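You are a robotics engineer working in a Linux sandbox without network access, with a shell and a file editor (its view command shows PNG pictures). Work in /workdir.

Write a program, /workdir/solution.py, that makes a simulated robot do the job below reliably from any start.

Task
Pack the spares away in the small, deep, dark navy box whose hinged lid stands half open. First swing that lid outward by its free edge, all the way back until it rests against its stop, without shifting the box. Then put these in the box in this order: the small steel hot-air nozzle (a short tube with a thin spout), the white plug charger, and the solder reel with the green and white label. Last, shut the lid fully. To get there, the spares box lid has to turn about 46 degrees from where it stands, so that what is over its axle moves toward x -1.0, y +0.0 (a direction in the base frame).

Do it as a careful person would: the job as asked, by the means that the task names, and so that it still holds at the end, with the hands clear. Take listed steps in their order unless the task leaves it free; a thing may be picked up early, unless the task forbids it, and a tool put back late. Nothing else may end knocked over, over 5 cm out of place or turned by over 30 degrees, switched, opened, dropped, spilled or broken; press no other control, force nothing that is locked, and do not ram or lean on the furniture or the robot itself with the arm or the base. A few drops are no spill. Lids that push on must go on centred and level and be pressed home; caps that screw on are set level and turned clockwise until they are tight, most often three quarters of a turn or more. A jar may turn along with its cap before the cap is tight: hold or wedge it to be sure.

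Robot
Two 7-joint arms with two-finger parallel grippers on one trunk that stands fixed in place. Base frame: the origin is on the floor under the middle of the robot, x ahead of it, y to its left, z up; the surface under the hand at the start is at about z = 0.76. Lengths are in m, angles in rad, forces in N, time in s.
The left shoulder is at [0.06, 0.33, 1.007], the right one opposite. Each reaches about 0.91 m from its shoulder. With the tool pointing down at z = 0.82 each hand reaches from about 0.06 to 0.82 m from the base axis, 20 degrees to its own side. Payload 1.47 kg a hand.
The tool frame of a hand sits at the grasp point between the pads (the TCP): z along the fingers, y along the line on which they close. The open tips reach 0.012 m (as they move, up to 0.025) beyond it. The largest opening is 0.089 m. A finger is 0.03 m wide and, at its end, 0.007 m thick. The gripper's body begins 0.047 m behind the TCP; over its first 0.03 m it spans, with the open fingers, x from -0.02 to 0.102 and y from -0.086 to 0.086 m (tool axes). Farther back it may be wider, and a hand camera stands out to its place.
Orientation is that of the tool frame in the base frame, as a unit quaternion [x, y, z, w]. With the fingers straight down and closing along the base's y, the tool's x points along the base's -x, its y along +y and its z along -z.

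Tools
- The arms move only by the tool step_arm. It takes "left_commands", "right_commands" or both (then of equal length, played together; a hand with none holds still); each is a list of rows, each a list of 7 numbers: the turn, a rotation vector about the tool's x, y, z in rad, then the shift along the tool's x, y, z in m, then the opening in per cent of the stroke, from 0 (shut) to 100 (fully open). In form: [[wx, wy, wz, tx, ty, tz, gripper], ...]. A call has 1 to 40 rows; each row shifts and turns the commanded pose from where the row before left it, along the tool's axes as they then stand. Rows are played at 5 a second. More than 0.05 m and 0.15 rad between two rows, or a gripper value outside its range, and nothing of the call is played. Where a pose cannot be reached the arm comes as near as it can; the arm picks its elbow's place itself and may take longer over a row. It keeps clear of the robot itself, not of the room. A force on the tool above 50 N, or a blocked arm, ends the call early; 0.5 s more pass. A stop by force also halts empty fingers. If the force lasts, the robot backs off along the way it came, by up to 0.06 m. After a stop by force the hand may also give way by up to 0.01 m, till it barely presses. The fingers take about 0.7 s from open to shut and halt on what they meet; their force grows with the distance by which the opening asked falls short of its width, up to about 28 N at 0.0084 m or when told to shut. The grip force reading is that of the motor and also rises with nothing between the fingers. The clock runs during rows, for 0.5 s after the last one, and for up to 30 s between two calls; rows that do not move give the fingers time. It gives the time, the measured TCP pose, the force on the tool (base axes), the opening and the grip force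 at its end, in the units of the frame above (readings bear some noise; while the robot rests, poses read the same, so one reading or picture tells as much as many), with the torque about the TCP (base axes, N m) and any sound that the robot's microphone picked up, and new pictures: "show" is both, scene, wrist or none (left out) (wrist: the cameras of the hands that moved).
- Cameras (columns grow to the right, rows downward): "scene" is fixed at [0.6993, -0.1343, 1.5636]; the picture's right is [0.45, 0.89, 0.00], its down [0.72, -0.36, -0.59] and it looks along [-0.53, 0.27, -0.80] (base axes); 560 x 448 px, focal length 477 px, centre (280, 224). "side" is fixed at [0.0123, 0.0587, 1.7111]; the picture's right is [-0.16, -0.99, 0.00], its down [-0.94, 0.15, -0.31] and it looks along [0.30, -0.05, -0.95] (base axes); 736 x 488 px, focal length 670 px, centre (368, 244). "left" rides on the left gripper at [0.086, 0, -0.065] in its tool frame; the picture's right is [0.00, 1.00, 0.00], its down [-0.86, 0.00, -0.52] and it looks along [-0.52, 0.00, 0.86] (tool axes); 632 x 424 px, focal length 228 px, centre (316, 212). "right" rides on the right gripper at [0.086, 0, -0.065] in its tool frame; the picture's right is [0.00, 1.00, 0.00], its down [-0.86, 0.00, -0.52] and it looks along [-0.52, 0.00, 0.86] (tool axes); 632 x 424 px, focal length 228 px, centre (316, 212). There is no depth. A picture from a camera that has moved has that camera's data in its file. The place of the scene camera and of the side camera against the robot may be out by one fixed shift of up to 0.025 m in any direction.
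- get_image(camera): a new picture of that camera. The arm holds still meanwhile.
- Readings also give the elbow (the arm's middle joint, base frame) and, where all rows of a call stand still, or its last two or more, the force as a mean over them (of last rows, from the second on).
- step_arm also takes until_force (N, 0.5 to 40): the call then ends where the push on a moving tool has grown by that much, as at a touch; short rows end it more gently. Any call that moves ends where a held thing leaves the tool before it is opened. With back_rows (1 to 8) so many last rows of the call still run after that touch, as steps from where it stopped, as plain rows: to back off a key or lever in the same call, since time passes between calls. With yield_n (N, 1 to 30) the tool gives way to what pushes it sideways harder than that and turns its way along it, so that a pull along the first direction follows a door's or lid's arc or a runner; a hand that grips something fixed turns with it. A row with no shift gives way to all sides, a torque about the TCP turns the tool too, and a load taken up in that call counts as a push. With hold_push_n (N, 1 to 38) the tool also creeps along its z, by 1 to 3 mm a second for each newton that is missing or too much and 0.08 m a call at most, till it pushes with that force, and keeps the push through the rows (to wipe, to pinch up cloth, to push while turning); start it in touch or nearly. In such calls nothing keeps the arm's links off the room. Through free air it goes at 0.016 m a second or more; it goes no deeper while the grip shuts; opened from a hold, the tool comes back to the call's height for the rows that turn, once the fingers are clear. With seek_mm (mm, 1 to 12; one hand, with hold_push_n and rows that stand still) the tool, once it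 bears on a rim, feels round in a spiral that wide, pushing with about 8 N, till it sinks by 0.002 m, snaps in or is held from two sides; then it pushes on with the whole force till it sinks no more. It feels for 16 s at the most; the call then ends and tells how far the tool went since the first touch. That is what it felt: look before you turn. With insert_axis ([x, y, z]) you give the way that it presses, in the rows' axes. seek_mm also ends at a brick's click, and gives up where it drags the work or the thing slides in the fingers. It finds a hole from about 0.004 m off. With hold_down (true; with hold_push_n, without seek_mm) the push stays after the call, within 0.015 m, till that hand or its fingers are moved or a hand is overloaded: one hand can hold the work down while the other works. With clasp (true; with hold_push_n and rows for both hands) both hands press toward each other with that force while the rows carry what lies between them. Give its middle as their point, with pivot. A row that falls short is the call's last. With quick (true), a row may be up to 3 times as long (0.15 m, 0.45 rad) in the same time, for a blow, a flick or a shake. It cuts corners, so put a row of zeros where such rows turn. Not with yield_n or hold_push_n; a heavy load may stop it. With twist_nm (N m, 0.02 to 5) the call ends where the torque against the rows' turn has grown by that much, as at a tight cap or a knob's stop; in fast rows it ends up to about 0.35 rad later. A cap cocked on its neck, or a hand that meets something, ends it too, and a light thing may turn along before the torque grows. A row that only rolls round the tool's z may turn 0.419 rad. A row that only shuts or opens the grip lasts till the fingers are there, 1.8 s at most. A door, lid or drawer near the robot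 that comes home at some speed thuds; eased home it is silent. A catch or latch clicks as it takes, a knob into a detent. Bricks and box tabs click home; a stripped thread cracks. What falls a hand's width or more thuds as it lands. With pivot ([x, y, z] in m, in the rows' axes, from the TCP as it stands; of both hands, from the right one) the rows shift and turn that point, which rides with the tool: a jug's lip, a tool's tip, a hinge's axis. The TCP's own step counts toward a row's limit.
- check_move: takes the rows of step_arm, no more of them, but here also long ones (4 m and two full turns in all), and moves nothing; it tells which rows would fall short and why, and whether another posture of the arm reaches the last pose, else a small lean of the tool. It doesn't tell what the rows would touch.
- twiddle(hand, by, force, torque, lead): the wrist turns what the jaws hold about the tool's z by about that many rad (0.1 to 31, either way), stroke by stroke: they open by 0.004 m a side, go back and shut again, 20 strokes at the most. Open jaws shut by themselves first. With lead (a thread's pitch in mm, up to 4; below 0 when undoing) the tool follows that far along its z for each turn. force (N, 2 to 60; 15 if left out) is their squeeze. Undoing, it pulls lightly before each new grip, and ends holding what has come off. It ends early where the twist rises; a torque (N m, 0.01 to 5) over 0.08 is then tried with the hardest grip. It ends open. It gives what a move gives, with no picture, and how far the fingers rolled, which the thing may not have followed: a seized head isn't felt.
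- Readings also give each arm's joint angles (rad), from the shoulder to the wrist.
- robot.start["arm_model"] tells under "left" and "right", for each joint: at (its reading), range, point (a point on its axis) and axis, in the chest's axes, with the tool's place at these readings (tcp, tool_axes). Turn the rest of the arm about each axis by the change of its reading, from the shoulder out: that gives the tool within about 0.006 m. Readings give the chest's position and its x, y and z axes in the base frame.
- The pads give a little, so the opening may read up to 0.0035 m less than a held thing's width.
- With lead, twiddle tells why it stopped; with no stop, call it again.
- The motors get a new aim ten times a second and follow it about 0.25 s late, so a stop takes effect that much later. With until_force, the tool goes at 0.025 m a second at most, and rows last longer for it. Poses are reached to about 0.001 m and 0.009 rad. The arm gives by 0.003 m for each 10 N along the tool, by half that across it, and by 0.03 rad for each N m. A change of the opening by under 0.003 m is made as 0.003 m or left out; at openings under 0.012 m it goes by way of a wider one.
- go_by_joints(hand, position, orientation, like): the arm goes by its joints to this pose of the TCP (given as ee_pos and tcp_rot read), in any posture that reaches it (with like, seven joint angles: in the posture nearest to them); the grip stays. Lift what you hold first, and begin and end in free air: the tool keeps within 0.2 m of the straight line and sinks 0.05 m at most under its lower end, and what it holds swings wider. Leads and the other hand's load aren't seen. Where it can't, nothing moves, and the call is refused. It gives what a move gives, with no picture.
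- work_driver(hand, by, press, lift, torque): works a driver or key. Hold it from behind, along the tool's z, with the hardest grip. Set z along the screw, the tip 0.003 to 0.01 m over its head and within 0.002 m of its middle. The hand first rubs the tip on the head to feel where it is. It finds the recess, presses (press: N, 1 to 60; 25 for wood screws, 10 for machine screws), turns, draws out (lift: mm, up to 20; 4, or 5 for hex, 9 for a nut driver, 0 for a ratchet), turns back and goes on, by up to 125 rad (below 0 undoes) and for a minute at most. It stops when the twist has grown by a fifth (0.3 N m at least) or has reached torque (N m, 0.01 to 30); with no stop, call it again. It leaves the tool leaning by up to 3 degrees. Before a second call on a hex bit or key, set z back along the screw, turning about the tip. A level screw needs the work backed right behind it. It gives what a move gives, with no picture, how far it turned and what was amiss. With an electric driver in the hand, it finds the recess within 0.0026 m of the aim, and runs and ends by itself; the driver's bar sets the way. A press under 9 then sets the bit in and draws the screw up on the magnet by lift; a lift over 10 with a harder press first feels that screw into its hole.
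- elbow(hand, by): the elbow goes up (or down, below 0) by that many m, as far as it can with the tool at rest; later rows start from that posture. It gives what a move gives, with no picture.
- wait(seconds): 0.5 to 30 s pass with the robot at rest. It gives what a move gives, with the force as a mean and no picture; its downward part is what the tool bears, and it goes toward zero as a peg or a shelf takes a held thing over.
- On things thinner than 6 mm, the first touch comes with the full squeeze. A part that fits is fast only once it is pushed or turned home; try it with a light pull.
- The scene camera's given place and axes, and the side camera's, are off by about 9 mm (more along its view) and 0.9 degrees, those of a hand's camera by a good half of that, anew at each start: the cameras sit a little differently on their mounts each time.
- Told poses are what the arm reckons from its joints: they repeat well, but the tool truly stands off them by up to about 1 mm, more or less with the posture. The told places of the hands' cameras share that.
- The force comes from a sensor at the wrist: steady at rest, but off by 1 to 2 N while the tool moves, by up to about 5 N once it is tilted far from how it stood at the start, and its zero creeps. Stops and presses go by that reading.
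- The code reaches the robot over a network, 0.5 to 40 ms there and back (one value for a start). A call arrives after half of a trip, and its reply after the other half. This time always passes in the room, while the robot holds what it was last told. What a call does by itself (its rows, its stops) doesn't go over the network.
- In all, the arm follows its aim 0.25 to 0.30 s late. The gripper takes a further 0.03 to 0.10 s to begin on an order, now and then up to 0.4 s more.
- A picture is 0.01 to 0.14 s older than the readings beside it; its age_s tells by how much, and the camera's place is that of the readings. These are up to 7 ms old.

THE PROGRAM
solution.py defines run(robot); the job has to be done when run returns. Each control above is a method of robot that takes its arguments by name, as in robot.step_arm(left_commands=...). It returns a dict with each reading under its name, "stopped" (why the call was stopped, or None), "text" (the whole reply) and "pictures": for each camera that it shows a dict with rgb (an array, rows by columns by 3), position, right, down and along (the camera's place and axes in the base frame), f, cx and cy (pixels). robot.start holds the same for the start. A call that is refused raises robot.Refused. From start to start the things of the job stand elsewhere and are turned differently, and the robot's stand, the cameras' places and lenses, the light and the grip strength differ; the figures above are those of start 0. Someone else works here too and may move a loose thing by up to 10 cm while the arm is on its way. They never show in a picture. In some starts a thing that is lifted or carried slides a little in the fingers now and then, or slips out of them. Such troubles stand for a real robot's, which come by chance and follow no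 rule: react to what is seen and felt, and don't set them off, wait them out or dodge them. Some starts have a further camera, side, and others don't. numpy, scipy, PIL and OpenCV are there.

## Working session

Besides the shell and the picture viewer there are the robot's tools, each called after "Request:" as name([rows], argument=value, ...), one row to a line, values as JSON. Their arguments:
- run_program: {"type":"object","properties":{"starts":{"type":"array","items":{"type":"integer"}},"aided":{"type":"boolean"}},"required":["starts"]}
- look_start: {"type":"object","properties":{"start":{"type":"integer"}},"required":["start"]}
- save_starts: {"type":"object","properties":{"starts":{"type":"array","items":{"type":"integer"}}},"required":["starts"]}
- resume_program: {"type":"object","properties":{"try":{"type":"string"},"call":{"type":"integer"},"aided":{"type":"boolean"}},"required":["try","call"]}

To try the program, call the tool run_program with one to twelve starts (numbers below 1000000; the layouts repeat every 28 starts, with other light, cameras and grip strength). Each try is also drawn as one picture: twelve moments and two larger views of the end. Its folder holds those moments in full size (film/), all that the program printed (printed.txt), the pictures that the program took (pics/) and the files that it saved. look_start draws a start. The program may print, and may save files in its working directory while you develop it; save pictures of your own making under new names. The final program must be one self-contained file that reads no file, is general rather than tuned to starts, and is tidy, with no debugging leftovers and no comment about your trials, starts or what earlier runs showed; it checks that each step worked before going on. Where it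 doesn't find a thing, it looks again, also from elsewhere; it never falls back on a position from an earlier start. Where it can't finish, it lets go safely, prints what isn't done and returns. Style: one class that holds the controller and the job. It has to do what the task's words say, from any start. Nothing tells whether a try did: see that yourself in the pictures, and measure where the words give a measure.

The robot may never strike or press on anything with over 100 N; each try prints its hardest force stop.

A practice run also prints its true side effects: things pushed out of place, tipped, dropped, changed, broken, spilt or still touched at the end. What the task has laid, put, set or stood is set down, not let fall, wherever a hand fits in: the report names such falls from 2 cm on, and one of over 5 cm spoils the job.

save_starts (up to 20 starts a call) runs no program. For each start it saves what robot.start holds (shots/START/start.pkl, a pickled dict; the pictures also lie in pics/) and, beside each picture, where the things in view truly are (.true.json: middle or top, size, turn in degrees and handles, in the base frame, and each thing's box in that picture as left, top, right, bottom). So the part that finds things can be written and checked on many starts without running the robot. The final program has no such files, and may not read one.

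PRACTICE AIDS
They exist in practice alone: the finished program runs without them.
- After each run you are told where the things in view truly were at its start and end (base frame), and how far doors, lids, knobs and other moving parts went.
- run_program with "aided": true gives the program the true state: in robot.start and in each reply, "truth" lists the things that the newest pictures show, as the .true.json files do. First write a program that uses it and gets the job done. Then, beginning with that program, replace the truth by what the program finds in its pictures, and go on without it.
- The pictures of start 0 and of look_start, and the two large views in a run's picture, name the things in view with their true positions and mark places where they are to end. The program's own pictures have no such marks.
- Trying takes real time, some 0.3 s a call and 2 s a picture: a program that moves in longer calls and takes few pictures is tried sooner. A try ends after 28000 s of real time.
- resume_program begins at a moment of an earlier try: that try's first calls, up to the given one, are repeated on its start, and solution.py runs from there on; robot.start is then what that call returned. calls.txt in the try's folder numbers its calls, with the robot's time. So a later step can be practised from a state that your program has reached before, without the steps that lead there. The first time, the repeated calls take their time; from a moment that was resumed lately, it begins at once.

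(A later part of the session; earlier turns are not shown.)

```bash
cd /workdir; cat src/b_vision.py
```

```text
# ---------------------------------------------------------------- views

def blur(image, sigma):
    return cv2.GaussianBlur(image, (0, 0), sigma)


def ramp(value, low, high):
    return np.clip((value - low) / (high - low), 0, 1)


def set_mount(view, mount):
    """Correct the camera's told pose by a shift and a turn in its own axes."""
    view.eye = view.told_eye + view.told_axes @ mount[:3]
    view.axes = view.told_axes @ rotation(mount[3:])


def project(view, points):
    local = (points - view.eye) @ view.axes
    return view.centre + view.f * local[..., :2] / np.maximum(local[..., 2:], 1e-3)


def cast(view, pixels, z):
    flat = (pixels - view.centre) / view.f
    rays = np.concatenate([flat, np.ones_like(flat[..., :1])], -1) @ view.axes.T
    return view.eye + rays * (z - view.eye[2]) / rays[..., 2:]


def sample(image, pixels, outside=np.nan):
    count = pixels.size // 2
    rows = np.pad(pixels.reshape(-1, 2).astype(np.float32), ((0, 1024 - count % 1024), (0, 0)))
    values = cv2.remap(image, rows.reshape(-1, 1024, 2), None, cv2.INTER_LINEAR,
                       borderMode=cv2.BORDER_CONSTANT, borderValue=(outside,) * 4)
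    return values.reshape(-1, *image.shape[2:])[:count].reshape(pixels.shape[:-1] + image.shape[2:])


def cover(view, solids, margin=0):
    """The pixels that these solids cover, widened by a margin."""
    mask = np.zeros(view.pale.shape, np.uint8)
    for solid in solids:
        corners = np.round(8 * project(view, solid)).astype(np.int32)
        cv2.fillConvexPoly(mask, cv2.convexHull(corners), 1, shift=3)
    return cv2.dilate(mask, np.ones((2 * margin + 1,) * 2, np.uint8))


def make_view(picture, hand, mount, in_the_way):
    """A picture with its camera, and its colours judged against those of the bench's wood."""
    view = SimpleNamespace(
        hand=hand, in_the_way=in_the_way, f=picture["f"],
        centre=np.array([picture["cx"], picture["cy"]]) - 0.5,
        told_eye=np.array(picture["position"], float),
        told_axes=Rotation.from_matrix(
            np.c_[picture["right"], picture["down"], picture["along"]]).as_matrix())
    set_mount(view, mount)
    rgb = picture["rgb"].astype(np.float32)
    smooth = blur(rgb, 0.6) + 4
    bench = sample(smooth, project(view, grid(BENCH_AREA, 0.005, BENCH_Z)), 1).reshape(-1, 3)
    bench = bench[bench[:, 0] >= min(70, bench[:, 0].max())]
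    warmth = bench[:, 0] / bench[:, 2]
    wood = np.median(bench[warmth >= np.percentile(warmth, 50)], axis=0)
    red, green, blue = np.moveaxis(np.log(smooth / wood), 2, 0)
    view.tone = red + green
    view.grey = blue - red
    view.linear = blur((rgb[..., 0] / wood[0]) ** 2.2, 0.4)
    view.light = ramp(red, -1.0, -0.5)
    view.wood = view.light * ramp(view.grey, 0.3, 0.2)
    view.pale = ramp(view.grey, 0.12, 0.38) * ramp(view.grey, 0.95, 0.75) * ramp(blue, -0.8, -0.4)
    view.white = view.pale * ramp(blue, 0.2, 0.5)
    view.green = view.pale * ramp(green - (red + blue) / 2, 0.15, 0.35)
    view.purple = ramp(blue - green, 0.6, 0.8) * ramp(blue, -1.3, -0.9)
    return view


def hand_mask(view):
    return cover(view, view.in_the_way, 3)


def gather(views, masks, colour, points):
    """One row per view of a colour's strength at these points; NaN where it doesn't show them."""
    return np.array([sample(np.where(mask, np.float32("nan"), getattr(view, colour)),
                            project(view, points)) for view, mask in zip(views, masks)])


def mean_seen(values, axis=0):
    return np.nansum(values, axis) / np.maximum(np.isfinite(values).sum(axis), 1)


# ---------------------------------------------------------------- calibration

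def peak_offset(left, middle, right):
    return 0.5 * (left - right) / (left - 2 * middle + right - 1e-12)


def match_bench(views, reach):
    """For each pair of views, pairs of pixels that show the same spot of the bench's grain."""
    cell, half = 0.0015, 12
    plane, wide = grid(BENCH_AREA, cell, BENCH_Z), half + reach
    grain, usable = [], []
    for view in views:
        pixels = project(view, plane)
        tone = sample(view.tone, pixels, 0)
        wood = blur(sample(view.wood, pixels, 0), 1.5) > 0.6
        wood &= np.linalg.norm(plane - view.eye, axis=2) < 0.62
        wood = cv2.erode(wood.astype(np.uint8), np.ones((2 * half + 5,) * 2, np.uint8))
        usable.append(np.pad(wood[wide:-wide, wide:-wide], wide))
        grain.append(blur(tone, 1.0) - blur(tone, 6))
    matches = []
    for a, b in itertools.combinations(range(len(views)), 2):
        spots = cv2.goodFeaturesToTrack(grain[a], 60, 0.03, 12, mask=usable[a] & usable[b],
                                        blockSize=15)
        pairs = []
        for j, i in [] if spots is None else spots[:, 0].astype(int):
            score = cv2.matchTemplate(grain[b][i - wide:i + wide + 1, j - wide:j + wide + 1],
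                                      grain[a][i - half:i + half + 1, j - half:j + half + 1],
                                      cv2.TM_CCOEFF_NORMED)
            di, dj = np.unravel_index(score.argmax(), score.shape)
            if score.max() > 0.7 and 0 < di < 2 * reach and 0 < dj < 2 * reach:
                shift = np.array([di - reach + peak_offset(*score[di - 1:di + 2, dj]),
                                  dj - reach + peak_offset(*score[di, dj - 1:dj + 2]), 0])
                pairs.append([project(views[a], plane[i, j]),
                              project(views[b], plane[i, j] + cell * shift)])
        if pairs:
            matches.append((views[a], views[b], np.array(pairs)))
    return matches


def calibrate(views):
    """Each hand camera's mount error, such that all views agree on the bench; None if they don't."""
    spread = np.array([[0.004] * 3 + [0.008] * 3] * 2 + [[0.0005] * 3 + [0.001] * 3] * len(views))

    def misses(x):
        errors = x.reshape(-1, 6) * spread
        for view, own in zip(views, errors[2:]):
            set_mount(view, errors[list(SIDE).index(view.hand)] + own)
        return np.concatenate([cast(a, pairs[:, 0], BENCH_Z) - cast(b, pairs[:, 1], BENCH_Z)
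                               for a, b, pairs in matches])[:, :2]

    def cost(x):
        miss = misses(x) / tolerance
        return np.r_[(0.7 * miss / (1 + (miss ** 2).sum(1, keepdims=True)) ** 0.4).ravel(), x]

    x = np.zeros(spread.size)
    for reach, tolerance in ((18, 0.002), (4, 0.0007)):
        matches = match_bench(views, reach)
        if len(matches) < len(views):
            return None
        x = least_squares(cost, x, ftol=1e-4).x
        miss = np.median(np.linalg.norm(misses(x), axis=1))
    return dict(zip(SIDE, x.reshape(-1, 6) * spread)) if miss < 0.001 else None


# ---------------------------------------------------------------- fitting outlines

def outline(view, mask, solids):
    """Points on the solids' unhidden outline, as weights of their corners, with outward normals."""
    first = np.cumsum([0, *map(len, solids)])
    weights, normals = [np.zeros((0, first[-1]))], [np.zeros((0, 2))]
    for k, solid in enumerate(solids):
        corners = project(view, solid).astype(np.float32)
        hull = cv2.convexHull(corners, returnPoints=False)[:, 0]
        hidden = mask | cover(view, solids[:k] + solids[k + 1:])
        for a, b in zip(hull, np.roll(hull, -1)):
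            edge = corners[b] - corners[a]
            length = np.linalg.norm(edge)
            if not 0.3 < length < 2000:
                continue
            count = max(1, int(length / 3))
            share = (np.arange(count) + 0.5) / count
            normal = np.array([edge[1], -edge[0]]) / length
            pixels = corners[a] + share[:, None] * edge
            share = share[~sample(hidden, np.array([pixels, pixels + 3 * normal]), 1).any(0)]
            weight = np.zeros((len(share), first[-1]))
            weight[:, first[k] + a], weight[:, first[k] + b] = 1 - share, share
            weights.append(weight)
            normals.append(np.tile(normal, (len(share), 1)))
    return np.concatenate(weights), np.concatenate(normals)


def find_edges(image, is_edge, pixels, normals, reach):
    """The sharpest fitting step along each normal, and whether there is one."""
    steps = np.arange(-reach - 2, reach + 2.1, 0.5)
    profiles = np.nan_to_num(sample(image, pixels[:, None] + steps[:, None] * normals[:, None]))
    windows = np.lib.stride_tricks.sliding_window_view(profiles, 9, axis=1)
    sharpness = np.abs(np.sqrt(windows[..., 3] + 0.01) - np.sqrt(windows[..., 5] + 0.01))
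    strength = sharpness * is_edge(windows[..., 0], windows[..., -1])
    best = (strength * np.exp(-0.3 * (steps[4:-4] / reach) ** 2)).argmax(1)
    window = windows[np.arange(len(best)), best]
    inside = np.clip((window[:, -1:] - window) / (window[:, -1:] - window[:, :1] + 1e-6), 0, 1)
    offsets = steps[best] + 0.5 * (inside.sum(1) - 0.5)
    found = strength.any(1) & (best > 0) & (best < 4 * reach)
    return pixels + offsets[:, None] * normals, found


def box_edges(view, pixels, normals, reach):
    """Edges of the box; against a dark ground there is no telling."""
    edges, found = find_edges(
        view.linear, lambda inner, outer: (inner < 0.27 * np.minimum(outer, 1)) & (outer > 0.06),
        pixels, normals, reach)
    return edges, found, sample(view.light, pixels + 3 * normals, 0) < 0.5


def spare_edges(view, pixels, normals, reach):
    """Edges of a spare, whose colour bleeds out a little; against glare there is no telling."""
    edges, found = find_edges(view.pale, lambda inner, outer: inner - outer > 0.35,
                              pixels, normals, reach)
    return edges - 0.6 * normals, found, sample(view.pale, pixels + 3 * normals, 0) > 0.5


def fit_outline(views, masks, solids_at, edges_of, guess, scale, reaches):
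    """Parameters that lay the solids' outline on the edges, and a tally of the outline's points."""
    def misses(x):
        corners = np.concatenate(solids_at(x))
        return np.concatenate([((project(view, weights @ corners) - edges) * normals).sum(1)
                               for view, weights, normals, edges in found_edges])

    x = np.array(guess, float)
    for reach in reaches:
        solids, found_edges, total, blind = solids_at(x), [], 0, 0
        for view, mask in zip(views, masks):
            weights, normals = outline(view, mask, solids)
            pixels = project(view, weights @ np.concatenate(solids))
            edges, found, no_telling = edges_of(view, pixels, normals, reach)
            found_edges.append((view, weights[found], normals[found], edges[found]))
            total, blind = total + len(found), blind + (no_telling & ~found).sum()
        x = least_squares(lambda x: np.r_[misses(x), 0.05 * (x - guess) / scale], x,
                          loss="cauchy", f_scale=reach / 5, x_scale=scale, ftol=1e-4).x
    return x, SimpleNamespace(agreeing=(np.abs(misses(x)) < 1.2).sum(), blind=blind, total=total)


# ---------------------------------------------------------------- finding things

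def contrast(inside, around, radius, near, far):
    """Means of one map over a disc and of another over a ring, about every cell."""
    distance = np.hypot(*np.mgrid[-int(far):int(far) + 1, -int(far):int(far) + 1])
    disc, ring = distance <= radius, (distance >= near) & (distance <= far)
    return cv2.filter2D(inside, -1, disc / disc.sum()), cv2.filter2D(around, -1, ring / ring.sum())


def fit_box(views, guess):
    """The box near the guess, with the share and the count of outline points that agree."""
    box, tally = fit_outline(views, [hand_mask(view) for view in views], box_solids, box_edges,
                             guess, [0.001, 0.001, 0.02, 0.01], (10, 5, 3))
    return box, tally.agreeing / max(tally.total - tally.blind, 1), tally.agreeing


def search_box(views):
    """The best fit at the largest patch that is dark in all views and has wood around it."""
    masks = [hand_mask(view) for view in views]

    def darkness(points):
        light = gather(views, masks, "light", points)
        return np.isfinite(light).any(0) * (1 - np.nan_to_num(light).max(0))

    plane = grid(BENCH_AREA, 0.005, BENCH_Z + 0.01)
    wood = np.nan_to_num(gather(views, masks, "wood", plane)).max(0)
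    dark, wooden = contrast(darkness(plane), wood, 10, 15, 18)
    spots = grid(square(plane.reshape(-1, 3)[(dark ** 2 * wooden).argmax()], 0.02), 0.005, 0)
    spots, headings, fits = spots.reshape(-1, 1, 3), np.radians(np.arange(0, 360, 10)), []
    for angle in np.radians([3, 30, 54, 78, 100]):
        probes = np.array([np.concatenate([0.9 * solid + 0.1 * solid.mean(0)
                                           for solid in box_solids([0, 0, heading, angle])[:2]])
                           for heading in headings])
        scores = darkness(probes[:, None] + spots).mean(2)
        best = scores.max(1)
        peaks = np.flatnonzero(best == ndimage.maximum_filter1d(best, 9, mode="wrap"))
        fits += [fit_box(views, [*spots[scores[k].argmax(), 0, :2], headings[k], angle])
                 for k in peaks[np.argsort(-best[peaks])][:3]]
    return max(fits, key=lambda fit: fit[1] * fit[2])


def spare_masks(views, box, inside):
    """What each view hides of the inside of the box, or else of the bench."""
    solids = box_solids(box)
    if inside:
        return [hand_mask(view) | cover(view, solids[1:]) | 1 - cover(view, [box_mouth(box)])
                for view in views]
    return [hand_mask(view) | cover(view, solids, 2) for view in views]


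def turn_to_prongs(views, masks, spare):
    """The charger's heading, toward the end at which its two prongs show."""
    lines = grid((0.027, 0.039, -0.019, 0.02), 0.00095, 0.012)[:, ::10]
    evidence = []
    for heading in (spare.heading, spare.heading + np.pi):
        points = placed([lines], spare.position, heading)[0]
        values = np.array([gather(views, masks, colour, points) for colour in ("grey", "tone")])
        steps = np.abs(np.diff(values, axis=-1))
        evidence.append(mean_seen(np.minimum(steps[..., ::2], steps[..., 1::2]).ravel()))
    return spare.heading + np.pi * np.argmax(evidence)


def fit_spare(views, masks, guess):
    """The guess brought onto the pictures, with a score from 0 to 1 for outline and colour."""
    z, rest = guess.position[2], guess.rest
    steepness = np.array([(view.eye - guess.position)[2] / np.linalg.norm(view.eye - guess.position)
                          for view in views])
    best = np.argsort(-steepness)[:5]
    mirror = placed(rest.mirror, guess.position, guess.heading)
    views, masks = [views[k] for k in best], [masks[k] for k in best]
    (x, y, heading), tally = fit_outline(
        views, [mask | cover(view, mirror) for view, mask in zip(views, masks)],
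        lambda p: placed(rest.face, [p[0], p[1], z], p[2]), spare_edges,
        [*guess.position[:2], guess.heading], [0.001, 0.001, 0.05], (7, 3, 3))
    spare = SimpleNamespace(name=guess.name, rest=rest, position=np.array([x, y, z]),
                            heading=heading)
    top = spare.position + circle(0.6 * rest.size, rest.level)
    pale, white, green = (mean_seen(gather(views, masks, colour, top).ravel())
                          for colour in ("pale", "white", "green"))
    colour = {"nozzle": 1.4 * pale, "charger": white - 3 * green,
              "reel": 1.2 * pale - white + 3 * green}[spare.name]
    telling = max(tally.total - tally.blind, 0.6 * tally.total, 12 * np.sqrt(len(views)))
    spare.score = np.clip(colour, 0, 1) * tally.agreeing / telling
    return spare


def search_spare(views, masks, name, area, z):
    """The best fit of any rest of this spare on a support at height z."""
    cell, fits = 0.002, []
    for rest in RESTS[name]:
        plane = grid(area, cell, z + rest.level)
        values = gather(views, masks, "pale", plane)
        pale = mean_seen(values) * (np.isfinite(values).sum(0) >= min(2, len(views)))
        size = rest.size / cell
        inner, outer = contrast(pale, pale, 0.8 * size, 1.3 * size, 1.3 * size + 3)
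        _, wooden = contrast(pale, mean_seen(gather(views, masks, "wood", plane)) * (1 - pale),
                             size, size + 3, size + 8)
        score = (inner - outer) * (ramp(wooden, 0.05, 0.25) if z == BENCH_Z else 1)
        peaks = np.flatnonzero(score == ndimage.maximum_filter(score, 15))
        for peak in peaks[np.argsort(-score.flat[peaks])][:4]:
            position = plane.reshape(-1, 3)[peak] - rest.level * UP
            for heading in [0.0] if rest.round else np.arange(4) * np.pi / 4:
                guess = SimpleNamespace(name=name, rest=rest, position=position, heading=heading)
                fits.append(fit_spare(views, masks, guess))
    return max(fits, key=lambda spare: spare.score)


def search_in_box(views, box, name):
    """Where this spare shows in the box, if it does. Of the nozzle only the spout's rim glints."""
    colour, z, least_area = {"nozzle": ("pale", 0.034, 8e-6), "charger": ("pale", 0.024, 6e-4),
                             "reel": ("green", 0.044, 1e-4)}[name]
    plane = grid(square(box, 0.07), 0.001, FLOOR_Z + z)
    values = gather(views, spare_masks(views, box, True), colour, plane)
    shows = ((values > 0.4).sum(0) >= 2) & ~(values < 0.2).any(0)
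    return plane[shows].mean(0) if shows.sum() * 1e-6 > least_area else None


def panel_points(views, box):
    """Top points of the tall blue panel: the room that looks purple from all sides."""
    masks = spare_masks(views, box, False)
    room = np.array([grid(BENCH_AREA, 0.006, z) for z in np.arange(0.84, 0.97, 0.02)])
    purple = gather(views, masks, "purple", room)
    solid = (mean_seen(purple) > 0.7) & (np.isfinite(purple).sum(0) >= 3)
    standing = ndimage.binary_dilation(solid.sum(0) >= 3)
    top = np.where(solid, room[..., 2], 0).max(0)
    return np.c_[room[0][standing][:, :2], ndimage.maximum_filter(top, 7)[standing] + 0.01]
```

```bash
cd /workdir; cat src/c_job.py | sed -n 1,300p
```

```text
# ---------------------------------------------------------------- the arms
# A pose is (x, y, z, yaw, pitch, roll) of the TCP.

def upright(point, z, yaw):
    return np.array([point[0], point[1], z, yaw, 0.0, 0.0])


def slid_to(pose, z):
    """The pose moved along its fingers to the height z."""
    fingers = tool_axes(*pose[3:])[:, 2]
    return np.r_[pose[:3] + fingers * (z - pose[2]) / fingers[2], pose[3:]]


def grip_pose(spare, turn, pitch, roll):
    """Where the hand, turned and leaning so, holds the spare with its tips off the ground."""
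    rest, axes = spare.rest, tool_axes(spare.heading + turn, pitch, roll)
    dip = 0.015 * abs(np.sin(pitch)) + (rest.width / 2 + 0.01) * abs(np.sin(roll))
    tips = spare.position + max(rest.bite, dip + 0.0025) * UP
    return np.r_[tips - axes @ [rest.offset, 0, tip_reach(rest.width)],
                 spare.heading + turn, pitch, roll]


def held_solids(spare, turn, pitch):
    """The spare in the tool frame. Closing jaws roll it into line with themselves."""
    pose = grip_pose(spare, turn, pitch, 0.0)
    return [(solid - pose[:3]) @ tool_axes(*pose[3:]) for solid in spare_solids(spare)]


def waypoints(start, goal, step, turn=0.13):
    change = goal - start
    count = max(np.linalg.norm(change[:3]) / step, np.linalg.norm(change[3:]) / turn)
    return np.linspace(start, goal, int(count) + 2)[1:]


def arm_model(start, hand):
    model = start["arm_model"][hand]
    chest, axes = np.array(start["chest position"]), np.array(start["chest axes"])
    return SimpleNamespace(
        at=np.array(model["at"]), limits=np.array(model["range"]),
        points=chest + model["point"] @ axes, axes=model["axis"] @ axes,
        tcp=chest + model["tcp"] @ axes, tool=(model["tool_axes"] @ axes).T)


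def solve_joints(arm, joints, pose):
    """The nearest joint angles for a pose, as the arm itself picks them; None if out of reach."""
    target = tool_axes(*pose[3:])
    for _ in range(12):
        turned, shift, points, axes = np.eye(3), np.zeros(3), [], []
        for point, axis, own in zip(arm.points, arm.axes,
                                    rotation(arm.axes * (joints - arm.at)[:, None])):
            points.append(turned @ point + shift)
            axes.append(turned @ axis)
            turned, shift = turned @ own, shift + turned @ (point - own @ point)
        tcp = turned @ arm.tcp + shift
        error = np.r_[pose[:3] - tcp,
                      Rotation.from_matrix(target @ (turned @ arm.tool).T).as_rotvec()]
        if np.abs(error).max() < 0.001:
            return joints
        jacobian = np.c_[np.cross(axes, tcp - np.array(points)), axes].T
        joints = joints + jacobian.T @ np.linalg.solve(jacobian @ jacobian.T + 1e-4 * np.eye(6), error)
    return None


def route(arm, joints, start, goal):
    """The way round to a goal that keeps the joints off their limits.

    Gives the joints' least margin, the goal with its yaw unwound, and the joints there.
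    """
    short, ways = wrap(goal[3] - start[3]), []
    for turn in (short, short - np.copysign(2 * np.pi, short)):
        end, now, margin = np.r_[goal[:3], start[3] + turn, goal[4:]], joints, np.pi
        for pose in waypoints(start, end, 0.05, 0.3):
            solved = solve_joints(arm, now, pose)
            if solved is None:
                margin = -np.pi
                break
            now = solved
            margin = min(margin, (now - arm.limits[:, 0]).min(), (arm.limits[:, 1] - now).min())
        ways.append((margin, end, now))
        if margin > 0.03:
            break
    return max(ways, key=lambda way: way[0])


# ---------------------------------------------------------------- the job

class SparesPacker:
    """Opens the box, packs the spares and shuts it. A RuntimeError is a setback to try again."""

    def __init__(self, robot):
        self.robot = robot
        self.state = robot.start
        self.arms = {hand: arm_model(robot.start, hand) for hand in SIDE}
        self.opening = dict.fromkeys(SIDE, STROKE)
        self.hand = "left"
        self.parked = set()
        self.surveys = 0
        self.mounts = None
        self.box = None
        self.panel = np.zeros((0, 3))
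        self.spares = {}
        self.packed = {}
        self.held = None

    def run(self):
        steps = [("find the box", self.survey), ("open the lid", self.open_lid),
                 *((f"pack the {name}", lambda name=name: self.pack(name)) for name in RESTS),
                 ("shut the lid", self.shut_lid)]
        while steps and self.attempt(*steps[0], ATTEMPTS):
            print("Done:", steps.pop(0)[0])
        self.attempt("let go", self.put_back, 2)
        self.attempt("clear the hands", lambda: self.park(self.hand), 2)
        if steps:
            print("NOT DONE:", ", ".join(name for name, _ in steps))

    def attempt(self, name, step, tries):
        for count in range(tries):
            try:
                if count:
                    self.back_off()
                step()
                return True
            except (RuntimeError, self.robot.Refused) as setback:
                print(f"Setback ({name}): {setback}")
        return False

    # ------------------------------------------------------------ moving

    def tool(self, hand):
        return (np.array(self.state[hand + "_ee_pos"]),
                Rotation.from_quat(self.state[hand + "_tcp_rot"]).as_matrix())

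    def pose(self, hand=None):
        position, axes = self.tool(hand or self.hand)
        yaw, pitch, roll = Rotation.from_matrix(axes).as_euler("ZYX")
        return np.r_[position, yaw, -pitch, wrap(roll - np.pi)]

    def joints(self, hand):
        return np.array(self.state[hand + "_joint angles"])

    def gap(self):
        return self.state[self.hand + "_finger_gap"]

    def play(self, poses, **options):
        """Take the working hand through these poses; gives the reason if it was stopped."""
        position, axes = self.tool(self.hand)
        rows = []
        for pose in poses:
            turned = tool_axes(*pose[3:])
            row = np.r_[Rotation.from_matrix(axes.T @ turned).as_rotvec(),
                        axes.T @ (pose[:3] - position), 100 * self.opening[self.hand] / STROKE]
            rows.append(row.tolist())
            position, axes = pose[:3], turned
        self.parked.discard(self.hand)
        for first in range(0, len(rows), 40):
            self.state = self.robot.step_arm(**{self.hand + "_commands": rows[first:first + 40]},
                                             **options)
            if self.state["stopped"]:
                break
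        self.check_grip()
        return self.state["stopped"]

    def path_to(self, goal, step):
        start = self.pose()
        return waypoints(start, route(self.arms[self.hand], self.joints(self.hand), start, goal)[1],
                         step)

    def move(self, goal, step=0.04, **options):
        stopped = self.play(self.path_to(goal, step), **options)
        if stopped or np.linalg.norm(self.pose()[:3] - goal[:3]) > 0.012:
            raise RuntimeError(f"the {self.hand} hand did not get there: {stopped}")

    def at_height(self, z):
        return np.r_[self.pose()[:2], z, self.pose()[3:]]

    def rise(self, z=LOOK_Z):
        if self.pose()[2] < z - 0.005:
            self.move(slid_to(self.pose(), z), 0.025)

    def feel_down(self, z, force):
        """Go straight down toward z; tells whether something stopped the hand first."""
        return bool(self.play(self.path_to(self.at_height(z), 0.003), until_force=force))

    def set_jaws(self, opening):
        self.opening[self.hand] = opening
        self.state = self.robot.step_arm(
            **{self.hand + "_commands": [[0, 0, 0, 0, 0, 0, 100 * opening / STROKE]]})

    def check_grip(self):
        """Notice a spare that has left the fingers, and where that was."""
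        held = self.held
        if held and held.hand == self.hand and (
                self.gap() < 0.6 * held.spare.rest.width or "left" in str(self.state["stopped"]).split(")")[-1]):
            self.held = None
            held.spare.position[:2] = self.pose()[:2]
            held.spare.fresh = False
            raise RuntimeError(f"the {held.spare.name} slipped out of the fingers")

    def back_off(self):
        self.rise()

    def park(self, hand):
        self.hand = hand
        if hand not in self.parked:
            self.rise()
            self.move(upright((0.34, 0.48 * SIDE[hand]), 1.12, 0.0))
            self.parked.add(hand)

    def use(self, hand):
        """Make this the working hand, with the other one out of its way."""
        self.park("left" if hand == "right" else "right")
        self.hand = hand
        self.rise()

    # ------------------------------------------------------------ planning

    def hands_for(self, point):
        if self.held:
            return [self.held.hand]
        return sorted(SIDE, key=lambda hand: -SIDE[hand] * point[1] - 0.1 * (hand == self.hand))

    def joint_margin(self, hand, poses):
        """How near a joint would come to its limit on the way through these poses."""
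        start, joints, least = self.pose(hand), self.joints(hand), np.pi
        for goal in poses:
            margin, start, joints = route(self.arms[hand], joints, start, goal)
            least = min(least, margin if margin < 0.03 else
                        np.minimum(joints - self.arms[hand].limits[:, 0],
                                   self.arms[hand].limits[:, 1] - joints).min())
            if least < 0:
                break
        return least

    def choose(self, plans, purpose):
        """The first of these plans (hand, poses, ...) that the arm can follow with ease."""
        tried = []
        for plan in itertools.islice(plans, 60):
            tried.append((self.joint_margin(*plan[:2]), plan))
            if tried[-1][0] > 0.25:
                break
        margin, plan = max(tried, key=lambda pair: pair[0], default=(0, None))
        if margin < 0.05:
            raise RuntimeError(f"no hand has room to {purpose}")
        return plan

    def obstacles(self, near, but=None):
        others = [spare for name, spare in self.spares.items() if name != but]
        points = np.concatenate([box_points(self.box), self.panel, *map(spare_points, others)])
        return points[np.linalg.norm(points[:, :2] - near[:2], axis=1) < 0.14]

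    def grips(self, spare):
        """Ways to grip a spare, each with a merit for room to spare and little lean."""
        rest, grips = spare.rest, []
        points = self.obstacles(spare.position, spare.name)
        leans = np.radians([0, -10, 10, -20, 20, -30, 30])
        for play in (0.024, 0.010):
            planes = swept_planes(hand_solids(rest.width + play))
            for turn, pitch, roll in itertools.product(
                    np.arange(0, 2 * np.pi, np.pi / 12 if rest.round else np.pi), leans,
                    [0.0] if rest.round else np.radians([0, -8, 8, -16, 16])):
                pose = grip_pose(spare, turn, pitch, roll)
                axes = tool_axes(*pose[3:])
                room = clearance(planes, points, pose[:3], axes)[0]
                if room > 0.001 and (pose[:3] + axes @ [0.102, 0, -0.047])[2] > BENCH_Z + 0.015:
                    merit = (min(room, 0.008) + 0.1 * min(room, 0.02) + 0.15 * play
                             - 0.012 * abs(pitch) - 0.016 * abs(roll))
                    grips.append(SimpleNamespace(merit=merit, room=room, angles=(turn, pitch, roll),
                                                 opening=rest.width + play))
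        return sorted(grips, key=lambda grip: -grip.merit)

    def slots(self, spare, solids):
        """Poses at which a spare held so would stand in the box as (room, pose), the best first.

        The nozzle goes to a front corner, the charger to the middle and the reel on the charger.
        """
        foot, body, _, _ = box_frames(self.box)
        support, wishes, pull, enough = FLOOR_Z, [foot], 0.02, 0.008
        if spare.name == "nozzle":
            wishes, pull, enough = box_mouth(self.box)[[2, 5]], 0.2, 0.0035
        elif spare.name == "reel":
            support, wishes, pull = FLOOR_Z + 0.024, [self.packed["charger"]], 0.8
        z = support + np.concatenate(solids)[:, 2].max()
        planes = swept_planes(hand_solids(spare.rest.width + RELEASE) + solids)
        points = self.obstacles(foot, spare.name)
        points = points[points[:, 2] > support + 0.002]
        options = []
        for yaw in self.box[2] + np.radians(np.arange(-110, 111, 10)):
            best, axes = np.zeros(2), tool_axes(yaw)
            for half, cell in ((0.03, 0.006), (0.0045, 0.0015)):
                local = grid(square(best, half), cell, z - BENCH_Z).reshape(-1, 3)
                spots = foot + local @ body.T
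                room = clearance(planes, points, spots, axes)
                middles = spots + axes @ solids[0].mean(0)
                astray = np.linalg.norm((middles[:, None] - wishes)[..., :2], axis=2).min(1)
                merit = np.minimum(room, enough) - pull * astray
                k = merit.argmax()
                best = local[k]
            if room[k] > -0.001:
                options.append((merit[k], room[k], upright(spots[k], z, yaw)))
```

```bash
cd /workdir; cat src/c_job.py | sed -n 300,600p; cat dev/hook.py
```

```text
                options.append((merit[k], room[k], upright(spots[k], z, yaw)))
        return [option[1:] for option in sorted(options, key=lambda option: -option[0])]

    def plan_pick(self, spare):
        """A hand and a grip with room both where the spare lies and in the box."""
        hands, slots, plans = self.hands_for((spare.position[:2] + self.box[:2]) / 2), {}, []
        for grip in self.grips(spare)[:24 if spare.rest.round else 8]:
            turn, pitch, _ = grip.angles
            hold = (0.0 if spare.rest.round else turn, pitch)
            if hold not in slots:
                slots[hold] = self.slots(spare, held_solids(spare, *hold))[:3]
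            pose = grip_pose(spare, *grip.angles)
            for (rank, hand), (order, (room, slot)) in itertools.product(enumerate(hands),
                                                                         enumerate(slots[hold])):
                merit = (grip.merit + 1.5 * min(room, 0.004) - 0.0005 * (rank + order)
                         - 0.0003 * abs(wrap(slot[3] - pose[3])))
                poses = [slid_to(pose, LOOK_Z), pose, slid_to(slot, 0.9), slot]
                plans.append((merit, (hand, poses, grip)))
        plans.sort(key=lambda pair: -pair[0])
        return self.choose((plan for _, plan in plans), f"take the {spare.name}")

    # ------------------------------------------------------------ looking

    def look(self):
        picture = self.robot.get_image(camera=self.hand)["pictures"][self.hand]
        position, axes = self.tool(self.hand)
        solids = finger_solids(self.gap())
        if self.held and self.held.hand == self.hand:
            solids += self.held.solids
        mount = self.mounts[self.hand] if self.mounts else np.zeros(6)
        return make_view(picture, self.hand, mount, [position + solid @ axes.T for solid in solids])

    def survey(self):
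        """Look over the whole bench with both hands, each time from somewhat other places."""
        shift = np.array([0.03, 0.02, 0, 0.4, 0, 0]) * (0, 1, -1)[self.surveys % 3]
        self.surveys += 1
        views = []
        for hand in SIDE:
            self.use(hand)
            for pose in SURVEY_POSES + shift:
                self.move(pose * [1, SIDE[hand], 1, SIDE[hand], 1, 1])
                views.append(self.look())
        self.mounts = self.mounts or calibrate(views)
        if not self.mounts:
            raise RuntimeError("the cameras do not agree on the bench")
        if not self.locate_box(views):
            raise RuntimeError("the box is not to be seen")
        self.panel = panel_points(views, self.box)
        self.locate_spares(views, BENCH_AREA, 0.3)

    def observe(self, point):
        """Look down on a place from three sides and note what stands there now."""
        hand, poses = self.choose(
            ((hand, [upright(point, LOOK_Z, self.pose(hand)[3] + first + way * k * 2.0) for k in range(3)])
             for hand in self.hands_for(point) for first in (0, 0.7, 1.4)
             for way in [-SIDE[hand] * np.copysign(1, self.joints(hand)[6])]), "look")
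        self.use(hand)
        views = []
        for pose in poses:
            self.move(pose)
            views.append(self.look())
        if np.linalg.norm(point[:2] - self.box[:2]) < 0.2 and not self.locate_box(views):
            self.survey()
            raise RuntimeError("the box has been moved")
        self.locate_spares(views, square(point, 0.18), SURE)
        return views

    def locate_box(self, views):
        for find in (lambda: self.box is not None and fit_box(views, self.box),
                     lambda: search_box(views)):
            fit = find()
            if fit and fit[1] > 0.7 and fit[2] > 100:
                self.box = fit[0]
                return True
        return False

    def locate_spares(self, views, area, least_score):
        """Note the spares on the bench, the big ones first, as they may pass for the nozzle."""
        masks = spare_masks(views, self.box, False)
        for name in ("charger", "reel", "nozzle"):
            if name in self.packed or (self.held and self.held.spare.name == name):
                continue
            spare = search_spare(views, masks, name, area, BENCH_Z)
            if spare.score > least_score:
                if name == "charger":
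                    spare.heading = turn_to_prongs(views, masks, spare)
                spare.fresh = spare.score > SURE
                self.spares[name] = spare
                masks = [mask | cover(view, spare_solids(spare), 3)
                         for view, mask in zip(views, masks)]

    def check_box(self, view, tolerance):
        """Make sure, as far as one view tells, that box and lid stand as last seen."""
        box, share, count = fit_box([view], self.box)
        moved = np.linalg.norm(box_mouth(box) - box_mouth(self.box), axis=1).max()
        if count > 30 and (share < 0.6 or moved > tolerance):
            self.observe(self.box)
            raise RuntimeError("the box was not where it had been seen")

    def over_box(self, point):
        foot, body, _, _ = box_frames(self.box)
        return bool((np.abs((point - foot) @ body)[:2] < INNER_HALF).all())

    def find(self, name):
        """Look for a spare where it last was, in the box and all over the bench.

        Gives the spare if it is on the bench, and None if it is in the box.
        """
        last = self.spares.get(name)
        if last and last.fresh:
            return last
        for stage in ("last place", "box", "bench"):
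            if stage == "bench":
                self.survey()
            hint = self.spares.get(name)
            if stage != "box" and not hint:
                continue
            point = self.box if stage == "box" or self.over_box(hint.position) else hint.position
            if hint:
                hint.fresh = False
            views = self.observe(point)
            inside = search_in_box(views, self.box, name) if point is not getattr(hint, "position", None) else None
            if inside is not None:
                self.packed[name] = inside
                return None
            if name in self.spares and self.spares[name].fresh:
                return self.spares[name]
        if last and self.over_box(last.position):
            print(f"The {name} left the hand over the box and is nowhere else: it is in the box")
            self.packed[name] = last.position
            self.spares[name] = last
            return None
        raise RuntimeError(f"the {name} is not to be seen")

    # ------------------------------------------------------------ the lid

    def lid_point(self, angle, radius, thickness=0.0):
        _, _, hinge, lid = box_frames([*self.box[:3], angle])
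        return hinge + lid @ [radius, 0, thickness]

    def stroke(self, points):
        """Bring a shut hand down to the first of these TCP points and sweep it along the rest."""
        planes = swept_planes(hand_solids(0.0))
        yaws = [self.box[2], self.box[2] + np.pi]
        yaws = [yaw for yaw in yaws if clearance(planes, self.panel, points, tool_axes(yaw)).min() > 0]
        hand, poses = self.choose(
            ((hand, [upright(points[0], LOOK_Z, yaw), *(np.r_[point, yaw, 0, 0] for point in points)])
             for yaw in yaws for hand in self.hands_for(self.box)), "reach the lid")
        self.use(hand)
        self.opening[hand] = 0.0
        self.move(poses[0])
        self.check_box(self.look(), 0.004)
        self.move(poses[1], 0.015)
        if len(poses) > 2 and self.play(poses[2:]):
            raise RuntimeError("the hand was stopped at the lid")

    def open_lid(self):
        """Push the tab on the lid's free edge back along its arc until the lid is at its stop."""
        for push in range(4):
            if self.box[3] > LID_STOP - np.radians(0.8):
                return
            if self.box[3] < np.radians(40):
                raise RuntimeError("the lid has fallen shut")
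            front = direction(self.box[2])
            angles = np.linspace(self.box[3], LID_STOP + np.radians(0.3 + 0.5 * push), 20)
            arc = [self.lid_point(angle, TAB_RADIUS) + 0.015 * front + 0.013 * UP for angle in angles]
            self.stroke([arc[0] + 0.012 * front, arc[0] + 0.005 * front, *arc, arc[-1], arc[-1],
                         arc[-1] + 0.015 * front])
            self.observe(self.box)
        raise RuntimeError("the lid is not at its stop")

    def shut_lid(self):
        """Swing the lid down from behind, then press its free edge home past the catch."""
        def tip_on_lid(angle):
            return (self.lid_point(angle, 0.093, LID_THICKNESS) - 0.015 * direction(self.box[2])
                    + tip_reach(0.0) * UP)

        if self.box[3] > np.radians(10):
            arc = [tip_on_lid(angle) for angle in np.linspace(self.box[3], np.radians(12), 30)]
            self.stroke([arc[0] - 0.014 * direction(self.box[2]) + 0.004 * UP, *arc])
            self.observe(self.box)
            if self.box[3] > np.radians(10):
                raise RuntimeError("the lid is still up")
        self.stroke([tip_on_lid(0) + 0.02 * UP])
        shut = tip_on_lid(0)[2]
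        for force in (10, 20, 30, 40, 40):
            self.feel_down(shut - 0.025, force)
            self.move(self.at_height(shut + 0.01), 0.005)
            if self.feel_down(shut - 0.004, 3) and self.pose()[2] < shut + 0.002:
                self.rise()
                return
            self.move(self.at_height(shut + 0.01), 0.005)
        raise RuntimeError("the lid does not go home")

    # ------------------------------------------------------------ the spares

    def pack(self, name):
        if self.held:
            self.observe(self.box)
        else:
            spare = self.find(name)
            if not spare:
                return
            if self.box[3] < LID_STOP - np.radians(5):
                self.open_lid()
            self.pick(spare)
        self.put_in_box()
        if self.find(name):
            raise RuntimeError(f"the {name} is not in the box")

    def pick(self, spare):
        spare.fresh = False
        hand, _, grip = self.plan_pick(spare)
        self.use(hand)
        self.opening[hand] = grip.opening
        views = []
        for z in (LOOK_Z, grip_pose(spare, *grip.angles)[2] + 0.045):
            self.move(slid_to(grip_pose(spare, *grip.angles), z), 0.03)
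            views.append(self.look())
            self.check_box(views[-1], 0.01)
            seen = fit_spare(views[-1:], spare_masks(views[-1:], self.box, False), spare)
            if seen.score < 0.45 or np.linalg.norm(seen.position - spare.position) > 0.008:
                raise RuntimeError(f"the {spare.name} was not where it had been seen")
        seen = fit_spare(views, spare_masks(views, self.box, False), spare)
        spare.position, spare.heading = seen.position, seen.heading
        pose = grip_pose(spare, *grip.angles)
        self.move(slid_to(pose, pose[2] + 0.04))
        self.move(pose, 0.005, until_force=6)
        self.set_jaws(0.0)
        if abs(self.gap() - spare.rest.width) > 0.004:
            self.set_jaws(grip.opening)
            raise RuntimeError(f"the fingers did not close on the {spare.name}")
        self.held = SimpleNamespace(hand=hand, spare=spare, turn=grip.angles[0], origin=pose,
                                    solids=held_solids(spare, *grip.angles[:2]))

    def carry(self, goal):
        """Take the held spare to over a goal, no higher than what is in the way demands."""
        planes = swept_planes(hand_solids(self.gap()) + self.held.solids)
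        for z in np.arange(max(0.90, self.pose()[2]), LOOK_Z + 0.02, 0.02):
            start = slid_to(self.pose(), z)
            end = route(self.arms[self.hand], self.joints(self.hand), start, slid_to(goal, z))[1]
            if all(clearance(planes, self.obstacles(pose, self.held.spare.name), pose[:3],
                             tool_axes(*pose[3:]))[0] > 0.008 for pose in waypoints(start, end, 0.02)):
                break
        self.rise(z)
        self.move(slid_to(goal, z), 0.025)

    def set_down(self, goal):
        """Lower the held spare until it is borne, and let go of it there."""
        self.move(slid_to(goal, goal[2] + 0.022), 0.005, until_force=6)
        for force in (2.5, 5):
            borne = self.play(self.path_to(slid_to(goal, goal[2] - 0.004), 0.003), until_force=force)
            if not borne or self.pose()[2] < goal[2] + 0.003:
                break
        spare, self.held = self.held.spare, None
        self.set_jaws(max(self.gap() + RELEASE, 0.012))
        self.move(slid_to(goal, goal[2] + 0.07), 0.01)
        self.rise()

    def put_in_box(self):
        held, spare = self.held, self.held.spare
        self.hand = held.hand
        plans = ((held.hand, [slid_to(slot, 0.9), slot]) for _, slot in self.slots(spare, held.solids))
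        slot = self.choose(plans, f"put the {spare.name} in the box")[1][1]
        self.carry(slot)
        self.check_box(self.look(), 0.004)
        self.set_down(slot)
        middle = slot[:3] + tool_axes(slot[3]) @ held.solids[0].mean(0)
        spare.position, spare.heading = np.r_[middle[:2], FLOOR_Z], slot[3] - held.turn

    def put_back(self):
        """Set whatever is still held down where it was taken from."""
        if self.held:
            self.hand = self.held.hand
            self.carry(self.held.origin)
            self.set_down(self.held.origin)


def run(robot):
    SparesPacker(robot).run()
import pickle,time,numpy as np,traceback
class Logger:
    def __init__(s,robot):
        s._r=robot; s.start=robot.start; s.Refused=robot.Refused; s.calls=[]; s.f=open('trace.txt','w')
    def __getattr__(s,n):
        def call(**kw):
            out=getattr(s._r,n)(**kw); s.calls.append((n,kw,out))
            fn=[f.name for f in traceback.extract_stack()[:-1] if f.filename.endswith('solution.py') and f.name not in('run','attempt','<lambda>','play')]
            if n=='step_arm':
                h=[k for k in kw if k.endswith('_commands')][0].split('_')[0]
                s.f.write('%d t%.1f %s %s n%d %s gap %.4f F%s q%s el%.2f %s%s\n'%(len(s.calls),out['time_s'],'/'.join(fn),h,len(kw[h+'_commands']),out[h+'_ee_pos'],out[h+'_finger_gap'],out[h+'_wrist_force'],np.round(out[h+'_joint angles'],1).tolist(),out[h+'_elbow'][2],(out['stopped'] or '')[:110],[l for l in out['text'].split('\n') if 'heard' in l] or ''))
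            else:
                T=[(t['name'][-8:],t['centre'],t.get('now',t.get('yaw')),t.get('tilt')) for t in out.get('truth',[]) if t['name'] in('spares box lid','navy spares box','spare hot-air nozzle','plug charger','solder reel')]
                s.f.write('%d PIC %s %s\n'%(len(s.calls),'/'.join(fn),T))
            s.f.flush(); return out
        return call
def logged(run,robot):
    L=Logger(robot)
    try: run(L)
    finally: pickle.dump((L.start,L.calls),open('calls.pkl','wb'))
class Refused(Exception): pass
class Replay:
        s.start,s.calls=pickle.load(open(path,'rb')); s.i=0; s.Refused=Refused
    def __getattr__(s,n):
        def call(**kw):
            m,k,out=s.calls[s.i]; s.i+=1
            if m!=n: raise KeyboardInterrupt('replay differs at %d'%s.i)
            return out
        return call
```

Request:
run_program(starts=[2], aided=true)

```text
start 2: the program ran to its end; ended at 294 s after 134 calls; force stops 0; side effects: none; picture: runs/009_start2/film.png
truly, at the start (base frame, m): spares box lid middle [0.437, -0.004, 0.877], turned to 53.8 degrees (shut 0.0, open 100.0); spare hot-air nozzle middle [0.423, 0.221, 0.777], turned 100.0 degrees; navy spares box middle [0.425, -0.023, 0.797], turned -32.0 degrees; plug charger middle [0.419, 0.132, 0.772], turned 116.0 degrees; solder reel middle [0.253, -0.06, 0.772], turned 41.0 degrees; soldering station plug middle [0.59, -0.242, 0.91], turned 0.0 degrees; opened phone housing middle [0.59, 0.18, 0.753], turned 170.0 degrees; orange keypad flex middle [0.586, 0.159, 0.753], turned 162.0 degrees; soldering station cord middle [0.571, -0.279, 0.795]
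truly, at the end (base frame, m): spares box lid middle [0.425, -0.023, 0.838], turned to -0.0 degrees (shut 0.0, open 100.0); spare hot-air nozzle middle [0.384, -0.017, 0.781], turned 51.0 degrees; navy spares box middle [0.426, -0.022, 0.797], turned -32.0 degrees; plug charger middle [0.437, -0.019, 0.776], turned 18.0 degrees; solder reel middle [0.426, -0.025, 0.8], turned -18.0 degrees; soldering station middle [0.566, -0.405, 0.802], turned 90.0 degrees; soldering station plug middle [0.59, -0.242, 0.91], turned 0.0 degrees; soldering station cord middle [0.571, -0.279, 0.795]
truly, parts that move: spares box lid turns from 0 (shut) to 100 (open) degrees: 53.8 at the start, -0 to 100 on the way, -0 at the end; tool case lid turns from 0 (shut) to 105 (open) degrees: -0 at the start, -0 to -0 on the way, -0 at the end; iron power switch turns from -12 (shut) to 12 (open) degrees: -12 at the start, -12 to -12 on the way, -12 at the end; side cutters arm turns from 0 (shut) to 26 (open) degrees: -0 at the start, -0 to -0 on the way, -0 at the end
Done: find the box
Done: open the lid
Done: pack the nozzle
Setback (pack the charger): the charger was not where it had been seen
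Setback (pack the charger): the box was not where it had been seen
Done: pack the charger
Done: pack the reel
Done: shut the lid
```

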